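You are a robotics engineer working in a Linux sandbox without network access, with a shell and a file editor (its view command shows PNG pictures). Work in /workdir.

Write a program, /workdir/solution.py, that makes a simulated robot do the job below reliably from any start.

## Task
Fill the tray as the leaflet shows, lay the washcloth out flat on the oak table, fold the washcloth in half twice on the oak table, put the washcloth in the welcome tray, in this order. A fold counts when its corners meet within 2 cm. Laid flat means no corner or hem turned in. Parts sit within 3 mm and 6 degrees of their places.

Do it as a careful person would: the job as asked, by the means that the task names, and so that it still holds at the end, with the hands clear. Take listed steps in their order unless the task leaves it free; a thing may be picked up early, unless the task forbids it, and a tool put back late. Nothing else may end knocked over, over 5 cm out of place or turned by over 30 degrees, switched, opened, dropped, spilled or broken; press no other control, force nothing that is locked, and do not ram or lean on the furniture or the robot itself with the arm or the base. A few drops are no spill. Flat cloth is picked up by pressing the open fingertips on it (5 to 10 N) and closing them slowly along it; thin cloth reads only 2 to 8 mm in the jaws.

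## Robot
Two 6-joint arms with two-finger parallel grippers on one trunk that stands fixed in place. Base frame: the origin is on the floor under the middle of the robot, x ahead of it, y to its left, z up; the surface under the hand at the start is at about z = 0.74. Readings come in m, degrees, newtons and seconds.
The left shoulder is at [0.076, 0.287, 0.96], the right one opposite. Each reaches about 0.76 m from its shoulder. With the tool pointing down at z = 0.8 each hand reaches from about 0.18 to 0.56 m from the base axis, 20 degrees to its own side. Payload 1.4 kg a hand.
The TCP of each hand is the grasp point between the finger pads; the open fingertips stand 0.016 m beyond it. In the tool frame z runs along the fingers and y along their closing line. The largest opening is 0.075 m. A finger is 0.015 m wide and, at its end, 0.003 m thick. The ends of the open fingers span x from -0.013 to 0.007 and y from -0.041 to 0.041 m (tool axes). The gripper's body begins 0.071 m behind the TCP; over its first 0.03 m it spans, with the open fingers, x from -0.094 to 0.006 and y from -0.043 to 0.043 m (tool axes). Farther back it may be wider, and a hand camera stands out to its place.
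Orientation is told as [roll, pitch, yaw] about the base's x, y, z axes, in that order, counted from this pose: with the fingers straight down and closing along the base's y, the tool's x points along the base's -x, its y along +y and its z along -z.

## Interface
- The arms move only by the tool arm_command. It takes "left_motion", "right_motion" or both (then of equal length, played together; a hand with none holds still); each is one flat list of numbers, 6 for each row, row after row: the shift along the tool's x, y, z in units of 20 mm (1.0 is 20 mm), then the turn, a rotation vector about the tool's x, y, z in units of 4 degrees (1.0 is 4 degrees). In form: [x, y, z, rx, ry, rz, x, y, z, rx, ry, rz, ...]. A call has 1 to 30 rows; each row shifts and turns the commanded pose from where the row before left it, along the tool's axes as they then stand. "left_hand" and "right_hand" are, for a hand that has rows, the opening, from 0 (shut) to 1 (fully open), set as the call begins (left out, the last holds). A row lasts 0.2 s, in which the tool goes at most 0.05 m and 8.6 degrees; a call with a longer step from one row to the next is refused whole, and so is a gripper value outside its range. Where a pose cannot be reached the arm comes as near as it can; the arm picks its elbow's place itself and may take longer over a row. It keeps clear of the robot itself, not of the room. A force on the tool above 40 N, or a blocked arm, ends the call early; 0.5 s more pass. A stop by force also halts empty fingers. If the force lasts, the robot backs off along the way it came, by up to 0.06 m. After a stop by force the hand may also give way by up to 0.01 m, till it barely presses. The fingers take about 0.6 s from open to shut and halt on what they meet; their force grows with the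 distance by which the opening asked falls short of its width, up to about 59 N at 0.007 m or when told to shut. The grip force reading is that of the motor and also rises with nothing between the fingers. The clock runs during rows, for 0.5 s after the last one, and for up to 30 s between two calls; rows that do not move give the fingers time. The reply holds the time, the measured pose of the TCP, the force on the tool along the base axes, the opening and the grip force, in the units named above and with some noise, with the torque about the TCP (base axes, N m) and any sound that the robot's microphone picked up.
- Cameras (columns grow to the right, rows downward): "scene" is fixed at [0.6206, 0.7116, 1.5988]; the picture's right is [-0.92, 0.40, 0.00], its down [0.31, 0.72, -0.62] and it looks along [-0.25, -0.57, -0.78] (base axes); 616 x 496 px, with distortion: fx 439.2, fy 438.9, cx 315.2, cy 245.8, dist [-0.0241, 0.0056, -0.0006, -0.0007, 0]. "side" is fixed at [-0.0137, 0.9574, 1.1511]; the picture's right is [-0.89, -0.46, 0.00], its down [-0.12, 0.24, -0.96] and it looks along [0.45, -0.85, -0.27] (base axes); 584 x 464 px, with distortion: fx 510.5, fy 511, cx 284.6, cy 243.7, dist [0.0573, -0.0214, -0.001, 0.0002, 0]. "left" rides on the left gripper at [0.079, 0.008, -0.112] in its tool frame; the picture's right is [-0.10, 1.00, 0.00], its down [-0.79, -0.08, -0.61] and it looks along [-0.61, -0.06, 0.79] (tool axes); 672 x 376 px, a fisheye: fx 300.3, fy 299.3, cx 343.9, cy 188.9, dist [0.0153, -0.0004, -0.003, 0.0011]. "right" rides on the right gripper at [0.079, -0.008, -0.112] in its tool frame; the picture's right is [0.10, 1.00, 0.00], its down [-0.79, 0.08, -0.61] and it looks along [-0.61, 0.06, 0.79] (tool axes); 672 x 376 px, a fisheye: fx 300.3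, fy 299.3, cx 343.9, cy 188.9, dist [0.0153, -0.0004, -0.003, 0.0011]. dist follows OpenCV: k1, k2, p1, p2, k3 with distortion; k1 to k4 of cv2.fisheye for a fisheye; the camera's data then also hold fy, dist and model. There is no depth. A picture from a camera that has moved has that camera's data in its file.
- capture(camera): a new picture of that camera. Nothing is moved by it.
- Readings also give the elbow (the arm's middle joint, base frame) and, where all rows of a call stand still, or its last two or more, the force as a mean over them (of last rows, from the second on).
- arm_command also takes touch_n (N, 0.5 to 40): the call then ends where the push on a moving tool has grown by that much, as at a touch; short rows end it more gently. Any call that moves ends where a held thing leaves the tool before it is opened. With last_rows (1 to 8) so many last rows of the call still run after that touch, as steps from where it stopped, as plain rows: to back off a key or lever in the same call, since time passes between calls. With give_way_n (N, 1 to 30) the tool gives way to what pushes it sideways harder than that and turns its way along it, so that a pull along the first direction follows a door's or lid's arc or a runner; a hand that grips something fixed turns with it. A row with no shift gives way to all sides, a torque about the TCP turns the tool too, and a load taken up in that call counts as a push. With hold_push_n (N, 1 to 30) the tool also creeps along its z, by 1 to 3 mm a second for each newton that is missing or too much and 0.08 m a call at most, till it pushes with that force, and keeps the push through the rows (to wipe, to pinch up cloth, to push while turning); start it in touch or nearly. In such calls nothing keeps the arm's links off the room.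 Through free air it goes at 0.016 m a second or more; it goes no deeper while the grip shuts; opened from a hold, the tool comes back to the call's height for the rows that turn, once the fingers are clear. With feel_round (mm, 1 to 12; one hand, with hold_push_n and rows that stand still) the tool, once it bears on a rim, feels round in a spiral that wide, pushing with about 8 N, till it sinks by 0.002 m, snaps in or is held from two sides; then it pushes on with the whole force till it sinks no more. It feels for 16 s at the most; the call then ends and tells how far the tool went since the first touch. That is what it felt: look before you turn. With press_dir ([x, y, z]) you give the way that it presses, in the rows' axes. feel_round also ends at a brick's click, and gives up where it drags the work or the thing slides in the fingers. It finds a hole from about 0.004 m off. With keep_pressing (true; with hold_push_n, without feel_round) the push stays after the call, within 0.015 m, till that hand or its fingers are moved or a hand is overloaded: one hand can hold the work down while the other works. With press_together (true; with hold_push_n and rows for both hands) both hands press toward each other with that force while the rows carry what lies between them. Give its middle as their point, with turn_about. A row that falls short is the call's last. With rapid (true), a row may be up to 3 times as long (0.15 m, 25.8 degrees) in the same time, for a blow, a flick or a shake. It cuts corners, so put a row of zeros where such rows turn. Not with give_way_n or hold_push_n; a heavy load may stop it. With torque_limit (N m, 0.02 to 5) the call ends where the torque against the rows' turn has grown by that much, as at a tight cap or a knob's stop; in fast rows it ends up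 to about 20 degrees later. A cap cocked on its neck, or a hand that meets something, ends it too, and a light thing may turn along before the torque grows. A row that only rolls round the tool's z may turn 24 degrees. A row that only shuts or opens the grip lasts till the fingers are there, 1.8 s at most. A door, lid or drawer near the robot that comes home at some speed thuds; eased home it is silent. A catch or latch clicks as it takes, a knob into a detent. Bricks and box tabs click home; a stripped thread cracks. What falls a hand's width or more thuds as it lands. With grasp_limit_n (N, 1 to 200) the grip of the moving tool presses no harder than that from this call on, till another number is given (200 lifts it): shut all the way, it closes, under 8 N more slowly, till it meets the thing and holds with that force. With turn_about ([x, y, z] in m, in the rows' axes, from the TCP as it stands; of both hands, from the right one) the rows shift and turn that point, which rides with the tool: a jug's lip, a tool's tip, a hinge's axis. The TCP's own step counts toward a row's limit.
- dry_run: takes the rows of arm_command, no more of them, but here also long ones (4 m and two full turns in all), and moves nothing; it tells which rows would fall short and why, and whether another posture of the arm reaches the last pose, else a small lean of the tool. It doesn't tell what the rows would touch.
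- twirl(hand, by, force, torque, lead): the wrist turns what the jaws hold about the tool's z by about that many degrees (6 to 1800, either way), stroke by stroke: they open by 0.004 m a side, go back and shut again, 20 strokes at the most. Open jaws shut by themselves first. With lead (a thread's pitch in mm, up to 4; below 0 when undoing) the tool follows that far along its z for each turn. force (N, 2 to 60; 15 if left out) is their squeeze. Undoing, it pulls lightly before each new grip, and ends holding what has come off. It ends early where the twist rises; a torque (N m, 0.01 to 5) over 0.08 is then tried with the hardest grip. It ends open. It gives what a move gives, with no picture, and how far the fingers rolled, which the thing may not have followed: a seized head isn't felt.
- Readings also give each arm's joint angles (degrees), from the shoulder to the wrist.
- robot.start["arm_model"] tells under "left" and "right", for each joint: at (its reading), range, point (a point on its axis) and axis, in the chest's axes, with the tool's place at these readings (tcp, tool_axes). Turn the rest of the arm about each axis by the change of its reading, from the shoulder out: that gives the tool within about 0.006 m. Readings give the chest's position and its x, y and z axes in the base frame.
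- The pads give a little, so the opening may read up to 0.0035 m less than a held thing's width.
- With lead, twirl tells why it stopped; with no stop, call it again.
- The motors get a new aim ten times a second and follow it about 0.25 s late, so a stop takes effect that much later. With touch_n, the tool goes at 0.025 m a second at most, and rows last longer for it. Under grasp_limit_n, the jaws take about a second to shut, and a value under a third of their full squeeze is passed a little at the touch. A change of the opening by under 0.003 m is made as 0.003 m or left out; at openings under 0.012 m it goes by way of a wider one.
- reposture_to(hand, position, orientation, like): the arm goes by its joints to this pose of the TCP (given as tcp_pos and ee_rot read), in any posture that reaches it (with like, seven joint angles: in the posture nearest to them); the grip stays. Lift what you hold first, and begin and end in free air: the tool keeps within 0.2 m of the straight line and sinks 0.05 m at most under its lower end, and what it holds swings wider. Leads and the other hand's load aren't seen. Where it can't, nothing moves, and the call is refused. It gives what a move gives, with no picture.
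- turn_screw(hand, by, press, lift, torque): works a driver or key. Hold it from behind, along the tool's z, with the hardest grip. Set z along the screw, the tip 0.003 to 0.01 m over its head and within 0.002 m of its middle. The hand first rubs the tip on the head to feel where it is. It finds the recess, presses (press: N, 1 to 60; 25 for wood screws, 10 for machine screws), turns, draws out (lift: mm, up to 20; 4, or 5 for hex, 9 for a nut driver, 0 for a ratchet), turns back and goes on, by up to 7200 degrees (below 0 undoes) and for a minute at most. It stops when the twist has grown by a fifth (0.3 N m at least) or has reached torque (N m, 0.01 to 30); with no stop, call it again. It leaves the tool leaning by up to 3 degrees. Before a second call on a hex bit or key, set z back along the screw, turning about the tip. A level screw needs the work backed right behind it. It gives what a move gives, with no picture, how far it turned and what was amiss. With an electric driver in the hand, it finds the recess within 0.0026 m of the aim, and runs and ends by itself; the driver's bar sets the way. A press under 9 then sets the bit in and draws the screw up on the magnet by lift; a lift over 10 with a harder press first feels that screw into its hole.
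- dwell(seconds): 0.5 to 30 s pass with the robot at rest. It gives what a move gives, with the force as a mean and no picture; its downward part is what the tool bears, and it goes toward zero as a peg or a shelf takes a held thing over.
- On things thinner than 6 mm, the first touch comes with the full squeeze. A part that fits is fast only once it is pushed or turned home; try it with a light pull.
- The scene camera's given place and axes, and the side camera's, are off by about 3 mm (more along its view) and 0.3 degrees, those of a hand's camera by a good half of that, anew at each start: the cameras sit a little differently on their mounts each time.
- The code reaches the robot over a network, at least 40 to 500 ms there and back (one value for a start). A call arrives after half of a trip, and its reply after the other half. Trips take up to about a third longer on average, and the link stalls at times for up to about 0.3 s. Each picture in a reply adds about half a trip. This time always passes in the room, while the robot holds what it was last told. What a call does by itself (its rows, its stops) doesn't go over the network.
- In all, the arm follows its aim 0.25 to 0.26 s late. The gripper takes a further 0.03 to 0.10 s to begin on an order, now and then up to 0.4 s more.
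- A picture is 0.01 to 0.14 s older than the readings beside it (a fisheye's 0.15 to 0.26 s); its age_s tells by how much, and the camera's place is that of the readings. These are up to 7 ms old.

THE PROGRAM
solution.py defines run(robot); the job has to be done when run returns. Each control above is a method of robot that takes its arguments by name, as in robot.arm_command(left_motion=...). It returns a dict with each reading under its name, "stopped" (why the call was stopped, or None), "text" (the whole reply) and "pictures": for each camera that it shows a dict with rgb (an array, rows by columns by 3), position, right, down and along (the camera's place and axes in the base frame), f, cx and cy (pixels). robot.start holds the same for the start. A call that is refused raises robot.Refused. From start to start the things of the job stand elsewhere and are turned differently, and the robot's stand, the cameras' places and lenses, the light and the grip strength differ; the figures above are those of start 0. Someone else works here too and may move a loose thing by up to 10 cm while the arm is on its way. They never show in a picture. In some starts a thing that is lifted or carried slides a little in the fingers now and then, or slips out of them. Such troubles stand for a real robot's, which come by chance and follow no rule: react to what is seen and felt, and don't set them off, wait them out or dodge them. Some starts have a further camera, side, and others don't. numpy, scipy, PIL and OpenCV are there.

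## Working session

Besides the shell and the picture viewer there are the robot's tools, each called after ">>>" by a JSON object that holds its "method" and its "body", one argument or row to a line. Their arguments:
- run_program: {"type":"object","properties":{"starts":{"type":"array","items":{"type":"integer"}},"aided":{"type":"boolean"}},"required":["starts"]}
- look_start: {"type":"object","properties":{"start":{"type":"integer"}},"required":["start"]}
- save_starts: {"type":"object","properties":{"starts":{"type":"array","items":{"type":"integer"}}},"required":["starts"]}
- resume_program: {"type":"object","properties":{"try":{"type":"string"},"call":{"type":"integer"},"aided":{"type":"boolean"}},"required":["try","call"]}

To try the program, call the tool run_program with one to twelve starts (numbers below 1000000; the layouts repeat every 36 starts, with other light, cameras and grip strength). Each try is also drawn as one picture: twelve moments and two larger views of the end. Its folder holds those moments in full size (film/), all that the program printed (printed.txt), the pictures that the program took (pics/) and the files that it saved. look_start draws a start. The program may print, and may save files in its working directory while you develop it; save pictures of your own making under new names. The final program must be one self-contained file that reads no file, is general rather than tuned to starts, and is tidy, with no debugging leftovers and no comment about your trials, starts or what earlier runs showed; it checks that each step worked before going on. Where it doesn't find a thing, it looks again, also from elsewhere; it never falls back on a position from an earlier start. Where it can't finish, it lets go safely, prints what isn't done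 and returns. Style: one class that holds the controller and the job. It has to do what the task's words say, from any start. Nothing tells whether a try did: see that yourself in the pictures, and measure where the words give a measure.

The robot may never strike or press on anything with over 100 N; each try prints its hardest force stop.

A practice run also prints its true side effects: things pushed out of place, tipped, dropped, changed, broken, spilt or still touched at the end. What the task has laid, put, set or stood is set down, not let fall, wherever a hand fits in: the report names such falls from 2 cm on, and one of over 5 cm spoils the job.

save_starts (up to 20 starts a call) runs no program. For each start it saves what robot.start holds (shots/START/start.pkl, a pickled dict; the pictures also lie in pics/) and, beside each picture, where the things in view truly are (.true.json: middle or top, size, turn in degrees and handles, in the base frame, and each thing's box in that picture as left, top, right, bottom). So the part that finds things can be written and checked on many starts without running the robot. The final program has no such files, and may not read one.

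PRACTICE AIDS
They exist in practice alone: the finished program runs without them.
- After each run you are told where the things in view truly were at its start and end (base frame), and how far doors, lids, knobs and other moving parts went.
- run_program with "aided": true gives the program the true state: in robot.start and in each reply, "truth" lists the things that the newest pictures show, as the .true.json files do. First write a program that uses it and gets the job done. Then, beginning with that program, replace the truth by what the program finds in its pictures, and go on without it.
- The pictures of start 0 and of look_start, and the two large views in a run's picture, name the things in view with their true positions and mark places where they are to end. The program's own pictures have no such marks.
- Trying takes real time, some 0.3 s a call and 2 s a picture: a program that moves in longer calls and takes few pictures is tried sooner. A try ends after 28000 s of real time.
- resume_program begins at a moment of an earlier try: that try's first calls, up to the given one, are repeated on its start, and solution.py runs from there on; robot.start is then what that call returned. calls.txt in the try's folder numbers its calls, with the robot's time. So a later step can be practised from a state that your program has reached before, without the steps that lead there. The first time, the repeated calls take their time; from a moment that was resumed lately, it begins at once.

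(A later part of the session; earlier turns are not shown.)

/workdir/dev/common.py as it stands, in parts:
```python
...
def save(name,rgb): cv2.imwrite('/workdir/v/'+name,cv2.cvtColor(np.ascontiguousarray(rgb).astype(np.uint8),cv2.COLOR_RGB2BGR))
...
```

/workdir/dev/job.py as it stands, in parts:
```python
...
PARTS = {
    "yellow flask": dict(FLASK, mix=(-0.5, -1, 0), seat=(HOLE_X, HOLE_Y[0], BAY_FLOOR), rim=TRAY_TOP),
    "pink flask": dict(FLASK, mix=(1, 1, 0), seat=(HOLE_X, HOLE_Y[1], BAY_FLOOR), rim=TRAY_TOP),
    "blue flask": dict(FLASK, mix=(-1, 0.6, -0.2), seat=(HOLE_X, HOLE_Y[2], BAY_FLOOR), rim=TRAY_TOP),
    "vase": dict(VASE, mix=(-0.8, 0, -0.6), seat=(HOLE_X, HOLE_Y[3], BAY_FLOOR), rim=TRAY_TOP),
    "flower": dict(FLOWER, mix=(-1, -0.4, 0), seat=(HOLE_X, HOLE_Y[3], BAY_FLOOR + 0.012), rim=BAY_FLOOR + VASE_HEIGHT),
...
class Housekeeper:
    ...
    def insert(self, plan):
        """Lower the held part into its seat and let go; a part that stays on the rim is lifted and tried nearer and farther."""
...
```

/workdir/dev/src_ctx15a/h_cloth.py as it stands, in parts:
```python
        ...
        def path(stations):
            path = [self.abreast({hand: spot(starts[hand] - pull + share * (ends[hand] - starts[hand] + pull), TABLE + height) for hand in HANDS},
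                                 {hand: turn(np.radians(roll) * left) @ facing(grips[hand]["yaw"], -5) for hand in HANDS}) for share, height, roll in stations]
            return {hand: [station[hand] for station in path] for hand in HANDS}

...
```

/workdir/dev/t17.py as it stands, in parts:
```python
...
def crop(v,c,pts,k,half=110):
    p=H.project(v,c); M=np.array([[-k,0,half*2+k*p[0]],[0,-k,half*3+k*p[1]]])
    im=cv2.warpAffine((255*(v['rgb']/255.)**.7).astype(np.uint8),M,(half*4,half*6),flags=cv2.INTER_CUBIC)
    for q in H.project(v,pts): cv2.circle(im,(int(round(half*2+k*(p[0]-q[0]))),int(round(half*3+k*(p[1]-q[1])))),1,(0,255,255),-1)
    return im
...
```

View /workdir/runs/083_start611/film.png

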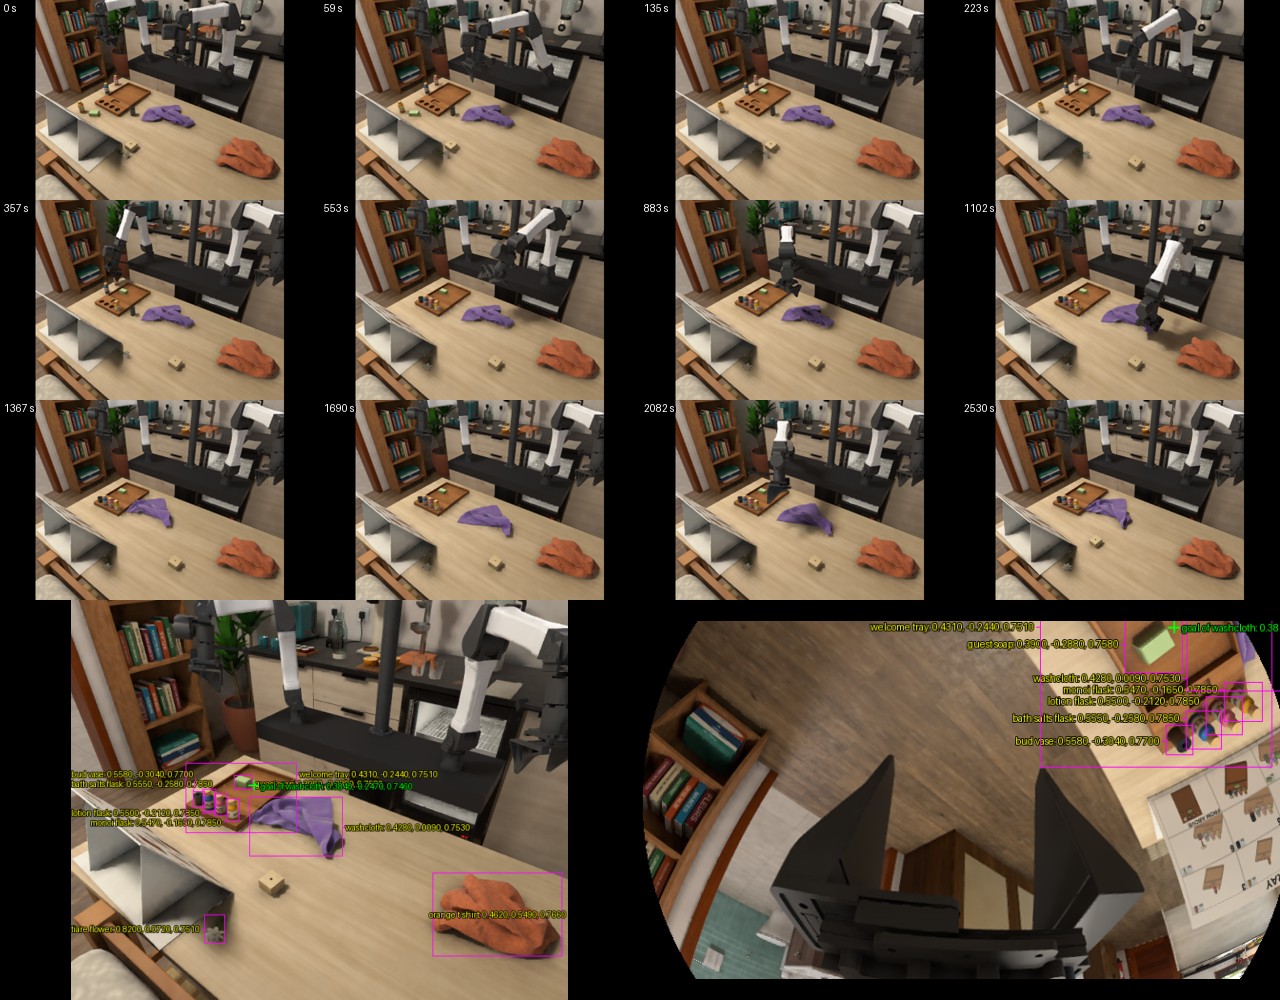

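View /workdir/runs/083_start647/film.png

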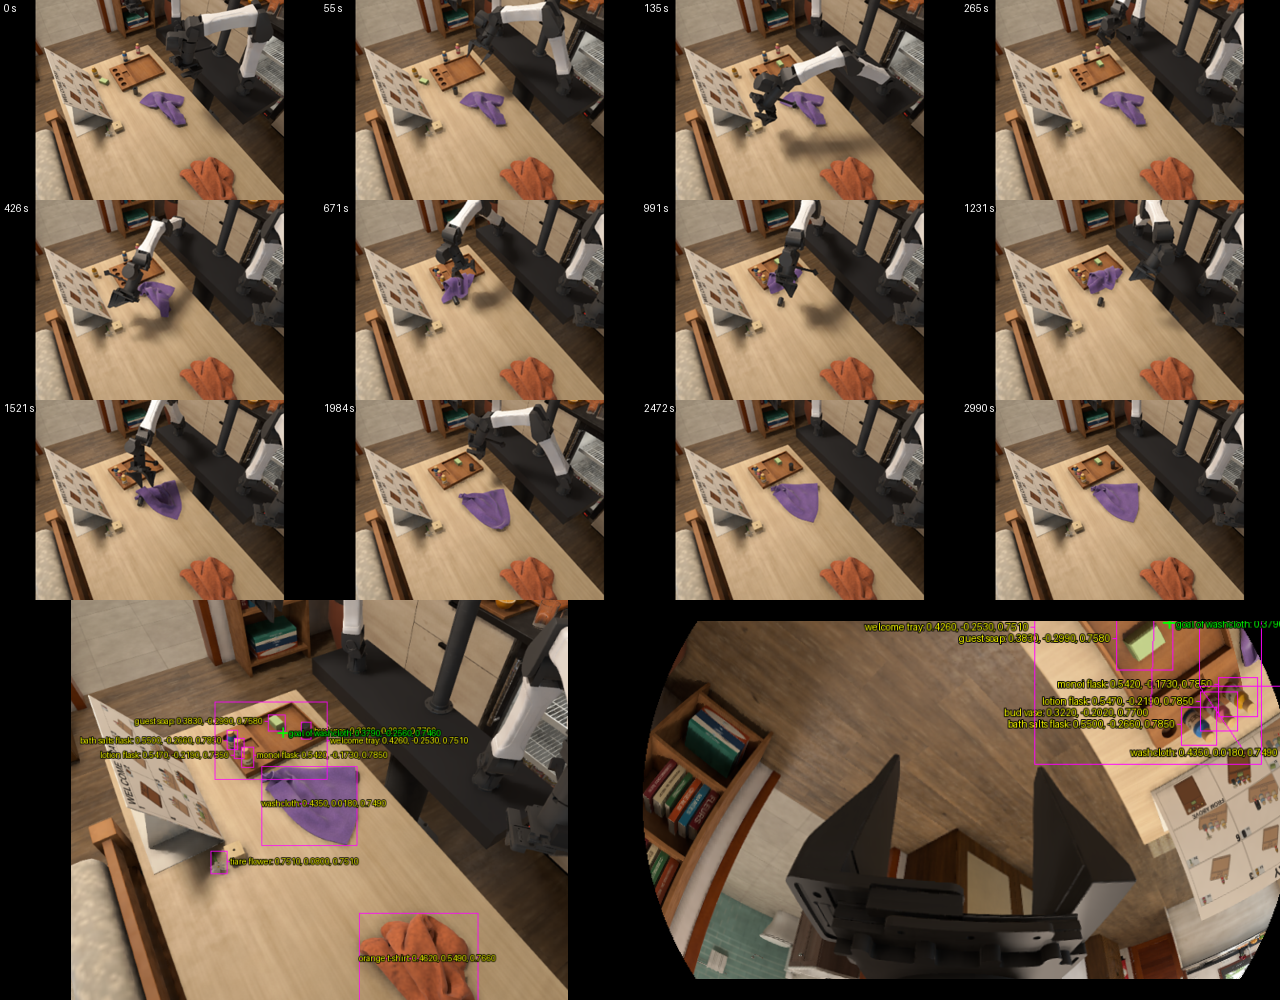

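```bash
cd /workdir; cmp solution.py dev/final_v3.py && echo v3; python3 - <<'E'
import numpy as np, sys, glob
sys.path.insert(0,'dev')
import job
from PIL import Image, ImageDraw
N=['yellow flask','pink flask','blue flask','soap','vase','flower']
D={577:([(.597,-.165),(.597,-.212),(.599,-.259),(.552,-.236),(.6,-.305),(.6,-.305)],(.476,-.237,-89),-89,[(.506,-.176),(.501,-.164),(.504,-.171),(.503,-.169)]),
578:([(.502,-.255),(.502,-.302),(.502,-.348),(.456,-.326),(.501,-.395),(.502,-.396)],(.38,-.325,-90),-90,[(.403,-.259),(.41,-.263),(.405,-.251),(.403,-.254)]),
579:([(.505,-.205),(.504,-.253),(.504,-.299),(.457,-.274),(.501,-.345),(.503,-.345)],(.381,-.274,-91),-90,[(.404,-.209),(.402,-.201),(.4,-.196),(.396,-.206)]),
586:([(.501,-.205),(.502,-.251),(.501,-.299),(.456,-.275),(.501,-.345),(.502,-.345)],(.38,-.275,-90),-90,[(.407,-.201),(.41,-.217),(.4,-.194),(.409,-.201)]),
593:([(.498,-.109),(.499,-.157),(.5,-.203),(.453,-.18),(.5,-.25),(.5,-.251)],(.377,-.18,-90),90,[(.396,-.108),(.396,-.127),(.381,-.115),(.392,-.116)]),
597:([(.506,-.105),(.503,-.152),(.502,-.2),(.456,-.174),(.501,-.246),(.5,-.245)],(.381,-.172,-91),-91,[(.409,-.102),(.409,-.105),(.411,-.095),(.407,-.098)]),
598:([(.602,-.156),(.603,-.203),(.604,-.25),(.558,-.227),(.605,-.297),(.605,-.295)],(.482,-.227,-89),91,[(.503,-.146),(.503,-.147),(.505,-.14),(.504,-.143)]),
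604:([(.603,-.205),(.602,-.252),(.602,-.299),(.557,-.275),(.604,-.345),(.605,-.344)],(.481,-.275,-90),-90,[(.504,-.2),(.507,-.196),(.509,-.209),(.499,-.2)]),
606:([(.552,-.156),(.554,-.202),(.553,-.25),(.507,-.226),(.555,-.296),(.556,-.294)],(.431,-.228,-89),-88,[(.446,-.178),(.441,-.17),(.443,-.173),(.441,-.165)]),
607:([(.604,-.206),(.603,-.252),(.604,-.299),(.556,-.275),(.603,-.347),(.604,-.346)],(.481,-.276,-90),-90,[(.487,-.197),(.497,-.201),(.486,-.195),(.488,-.196)])}
for s,(P,t,sy,C) in D.items():
    a=np.radians(t[2]+90); R=np.array([[np.cos(a),-np.sin(a)],[np.sin(a),np.cos(a)]])
    off=(np.array(P)-t[:2])@R-[job.PARTS[n]['seat'][:2] for n in N]
    C=np.array(C); print(s,'parts mm',(np.linalg.norm(off,axis=1)*1000).round(1),'soap deg',(sy-t[2]+90)%180-90,'corners mm',(np.linalg.norm(C[:,None]-C,axis=2).max()*1000).round(1))
ds=[f'runs/083_start{s}' for s in [611,647]+list(D)]
W=Image.new('RGB',(500*4,400*3))
for i,d in enumerate(ds):
    im=Image.open(sorted(glob.glob(d+'/film/11_*.png'))[0]).convert('RGB').crop((70,0,570,400)); ImageDraw.Draw(im).text((5,5),d,fill=(255,255,0)); W.paste(im,((i%4)*500,(i//4)*400))
W.save('/tmp/m_083.png')
E
```

```text
v3
577 parts mm [0.3 0.6 0.7 1.4 0.8 0.8] soap deg 0 corners mm 13.0
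578 parts mm [0.  0.1 0.8 1.7 1.  0.9] soap deg 0 corners mm 13.0
579 parts mm [1.4 0.6 1.7 1.9 1.4 1.7] soap deg 1 corners mm 13.6
586 parts mm [1.  0.9 1.  1.4 1.  0.1] soap deg 0 corners mm 25.1
593 parts mm [1.4 0.1 1.3 1.4 1.  1.3] soap deg 0 corners mm 19.2
597 parts mm [2.  1.  2.2 0.8 1.9 1.9] soap deg 0 corners mm 10.2
598 parts mm [1.4 1.4 1.4 1.9 2.1 0.2] soap deg 0 corners mm 7.3
604 parts mm [0.  1.  1.  1.4 1.  2.3] soap deg 0 corners mm 13.5
606 parts mm [0.3 1.6 0.5 1.6 0.8 2.7] soap deg 1 corners mm 13.9
607 parts mm [1.  0.9 1.3 1.1 0.9 1. ] soap deg 0 corners mm 12.5
```

View /tmp/m_083.png

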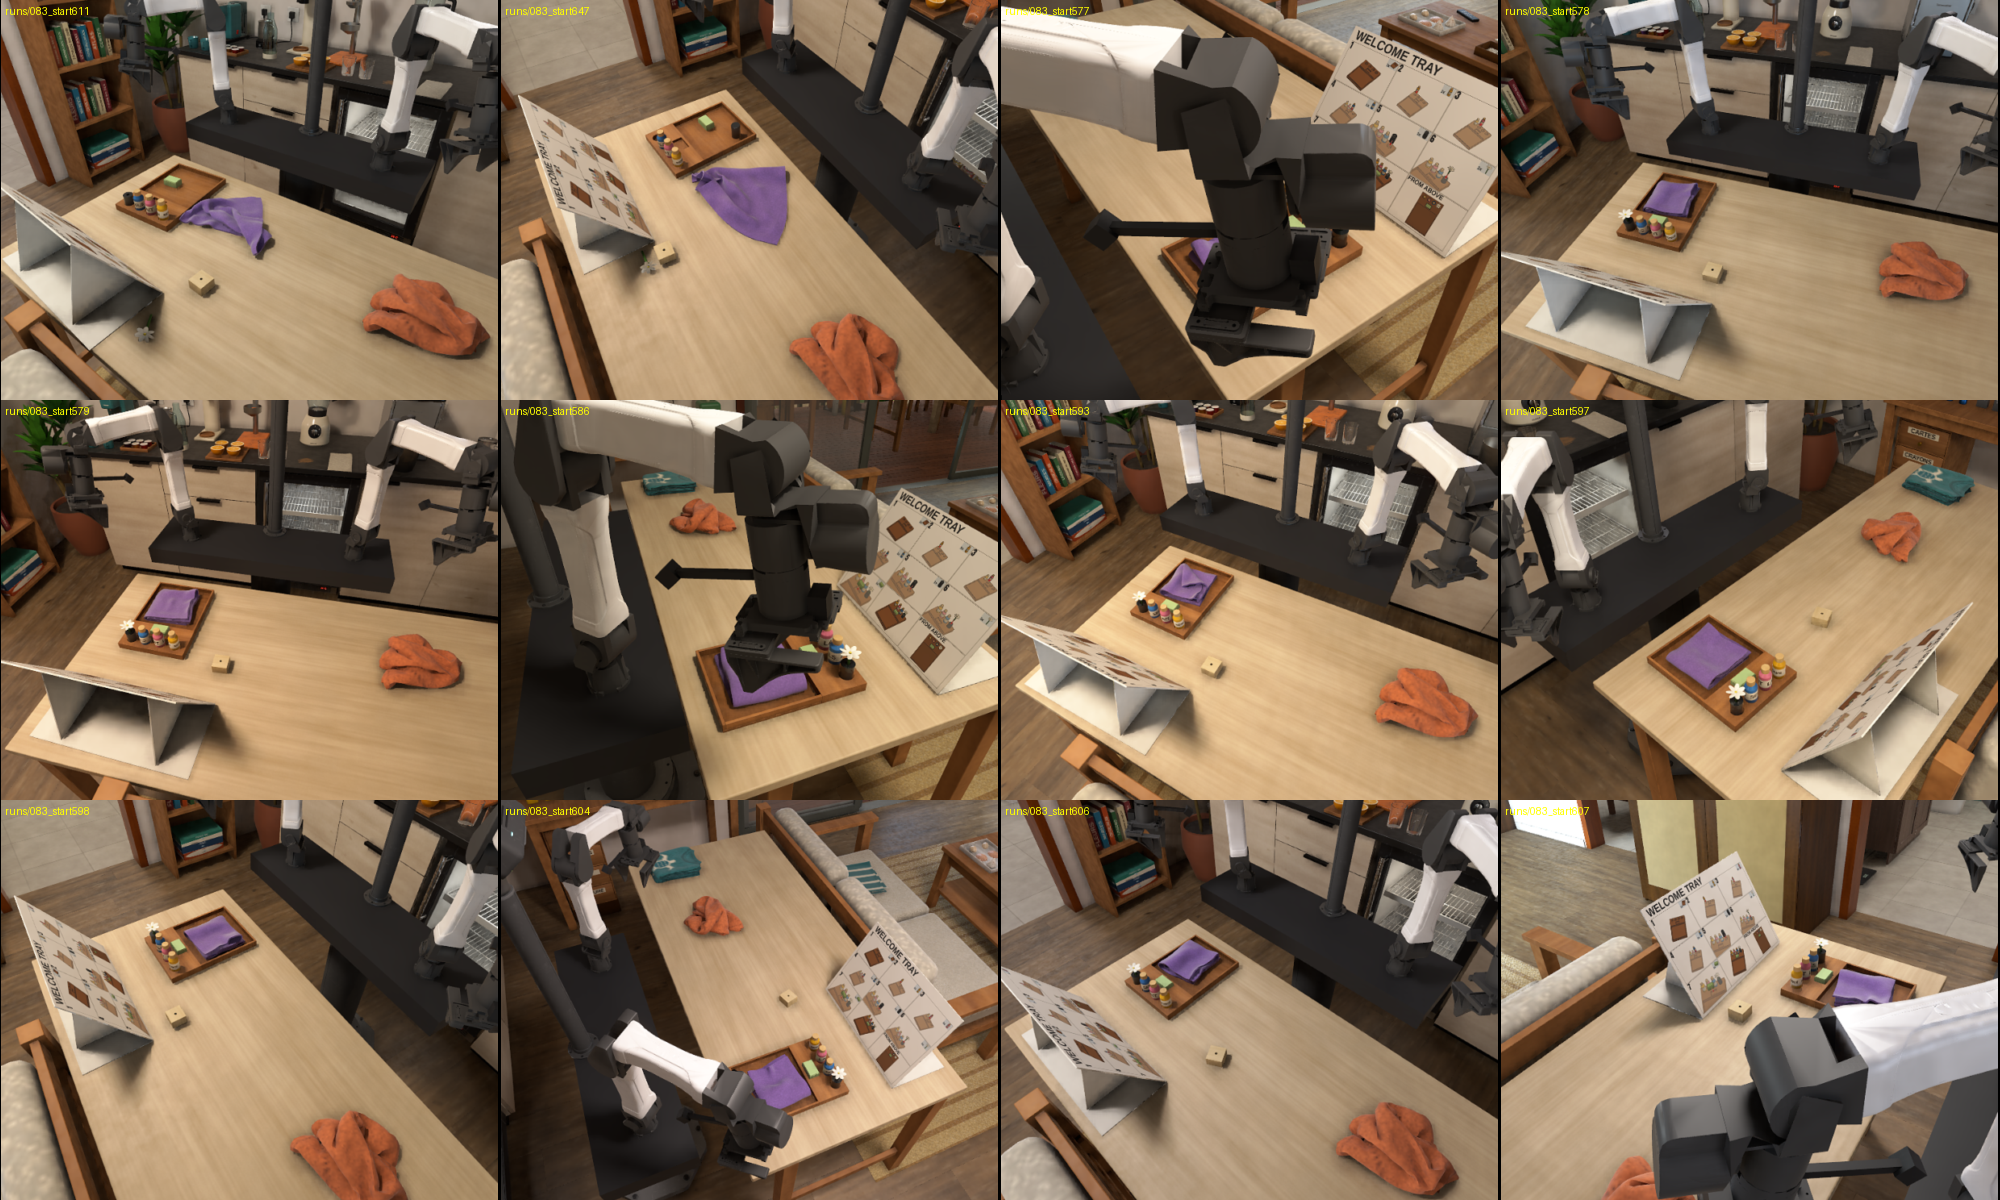

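```bash
cd /workdir; python3 - <<'E'
from PIL import Image, ImageDraw
import glob
fs=sorted(glob.glob('runs/083_start647/film/*.png'))[3:9]
W=Image.new('RGB',(600*3,480*2))
for i,f in enumerate(fs):
    im=Image.open(f).convert('RGB').crop((170,90,370,250)).resize((600,480),Image.LANCZOS); ImageDraw.Draw(im).text((5,5),f,fill=(255,255,0)); W.paste(im,((i%3)*600,(i//3)*480))
W.save('/tmp/v647.png')
E
cmp solution.py runs/083_start607/solution.py && echo "solution.py is the file that ran"; grep -cE "^class " solution.py; grep -nE "^\s*#" solution.py | cut -c1-120; sed -n 1,25p solution.py
```

```text
solution.py is the file that ran
1
30:# The tray, in its own frame: origin under its middle, x toward the row of holes.
39:# What an arm's readings may be off by: joint zeros, give under gravity, play, base and hand offsets.
44:# The hand's shape in its tool frame: points on a finger (y from its pad) and balls (x, y, z, radius).
137:# Each part with the mix of redness, blueness and brightness that sets it off, and its seat in the tray.
179:    # ------------------------------------------------------------------ kinematics
303:    # ------------------------------------------------------------------ motion
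430:    # ------------------------------------------------------------------ cameras
539:    # ------------------------------------------------------------------ the tray, and the arms' flaws
699:    # ------------------------------------------------------------------ keeping clear
826:    # ------------------------------------------------------------------ choosing where to look from
941:    # ------------------------------------------------------------------ finding the parts
1200:    # ------------------------------------------------------------------ keeping track of the parts
1300:    # ------------------------------------------------------------------ planning grasps
1473:    # ------------------------------------------------------------------ taking and setting down
1889:    # ------------------------------------------------------------------ seeing the cloth
2025:    # ------------------------------------------------------------------ handling the cloth
2165:    # ------------------------------------------------------------------ laying the cloth out
2322:    # ------------------------------------------------------------------ folding and stowing the cloth
2484:    # ------------------------------------------------------------------ the job
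"""Fill the welcome tray as its leaflet shows, then flatten, fold and stow the washcloth."""
import contextlib
import itertools

import cv2
import numpy as np
from scipy import ndimage, optimize
from scipy.spatial.transform import Rotation

HANDS = ("left", "right")
OTHER = {"left": "right", "right": "left"}
JOINTS = [0, 1, 3, 4, 5, 6]          # the six real joints among the seven readings
STIFFNESS = np.array([80.0, 80, 80, 10, 10, 10])  # of the joints, N m per radian
RUN_UP = np.radians([1, 1.6, 1.8, -3.4, 1, 1])     # how far they all turn on the last stretch to an exact pose
UP = np.array([0.0, 0.0, 1.0])
TABLE = 0.74                         # height of the table top
CLUTTER = 0.085                      # nothing loose on it stands higher
JAW = 0.075                          # largest opening
PLATE = (0.16, 0.433, 0.861)         # front, half width and top of the plate that carries the arms
TIP = 0.016                          # fingertips beyond the TCP
RELEASE = 0.004                      # how far each finger opens to let a part go
VASE_HEIGHT = 0.048
GLOSS = 0.002                        # by how much the vase's mirroring wall makes it seem farther in the jaws
CLOTH = 0.297                        # side of the washcloth
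STEP = 0.002                         # fineness of its outlines
```

View /tmp/v647.png

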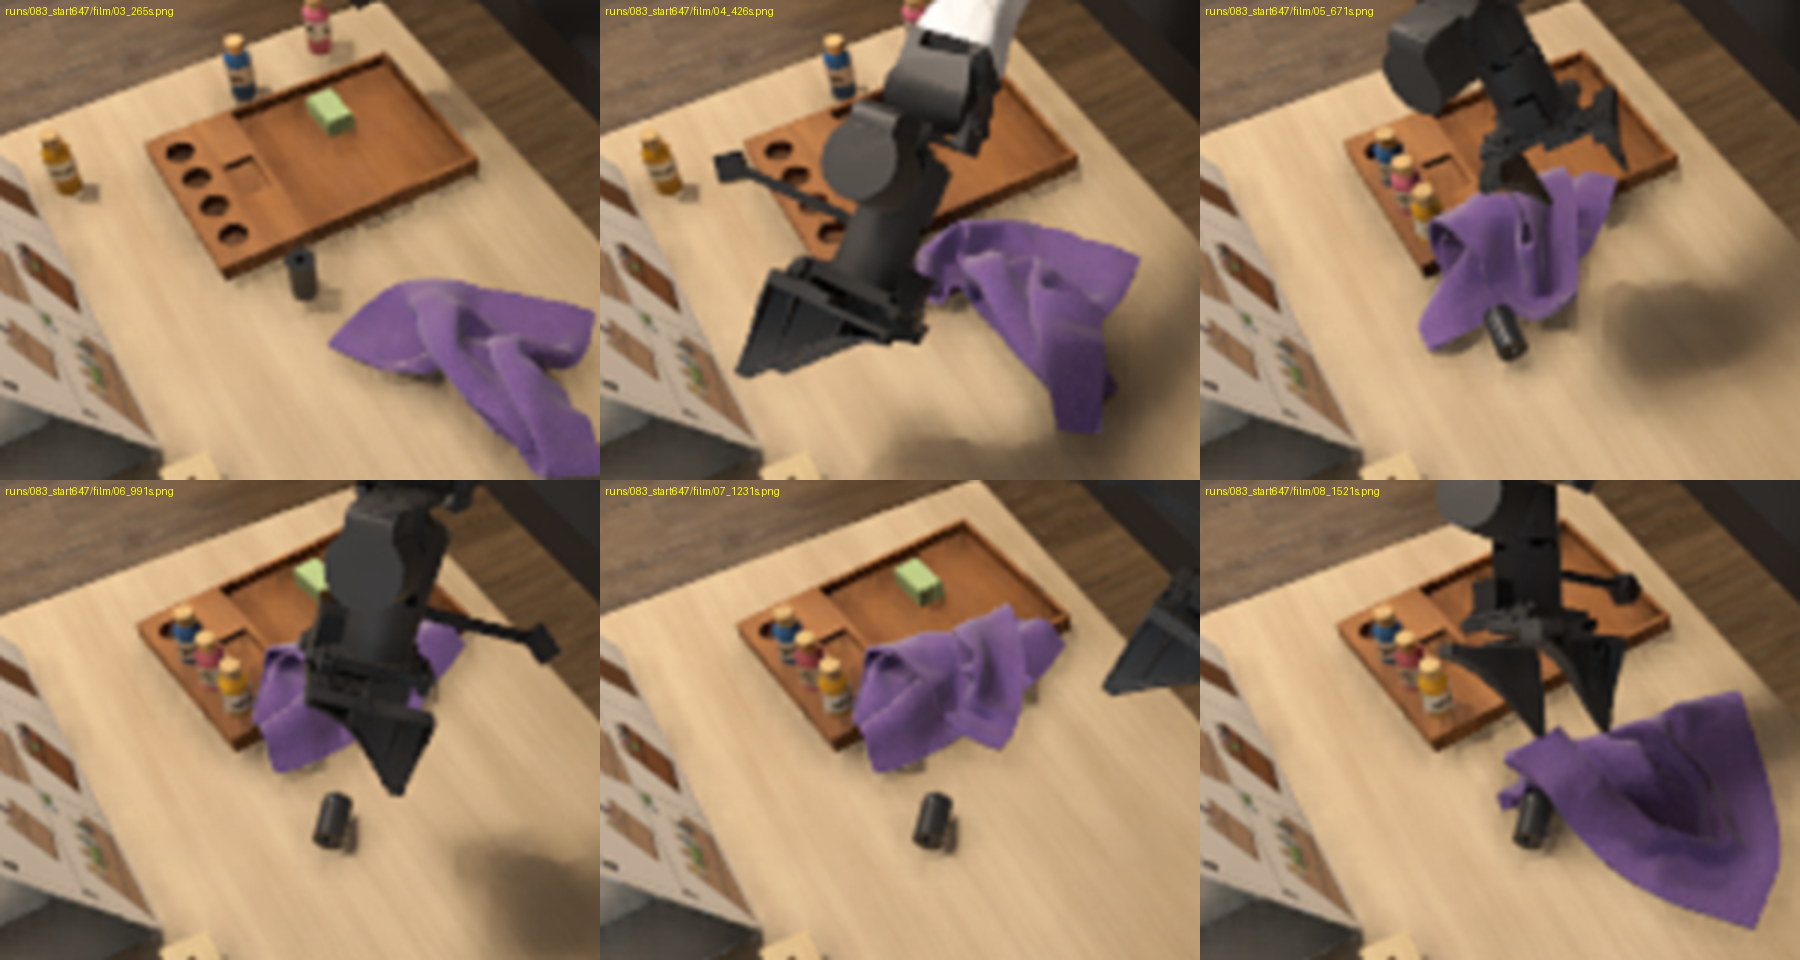

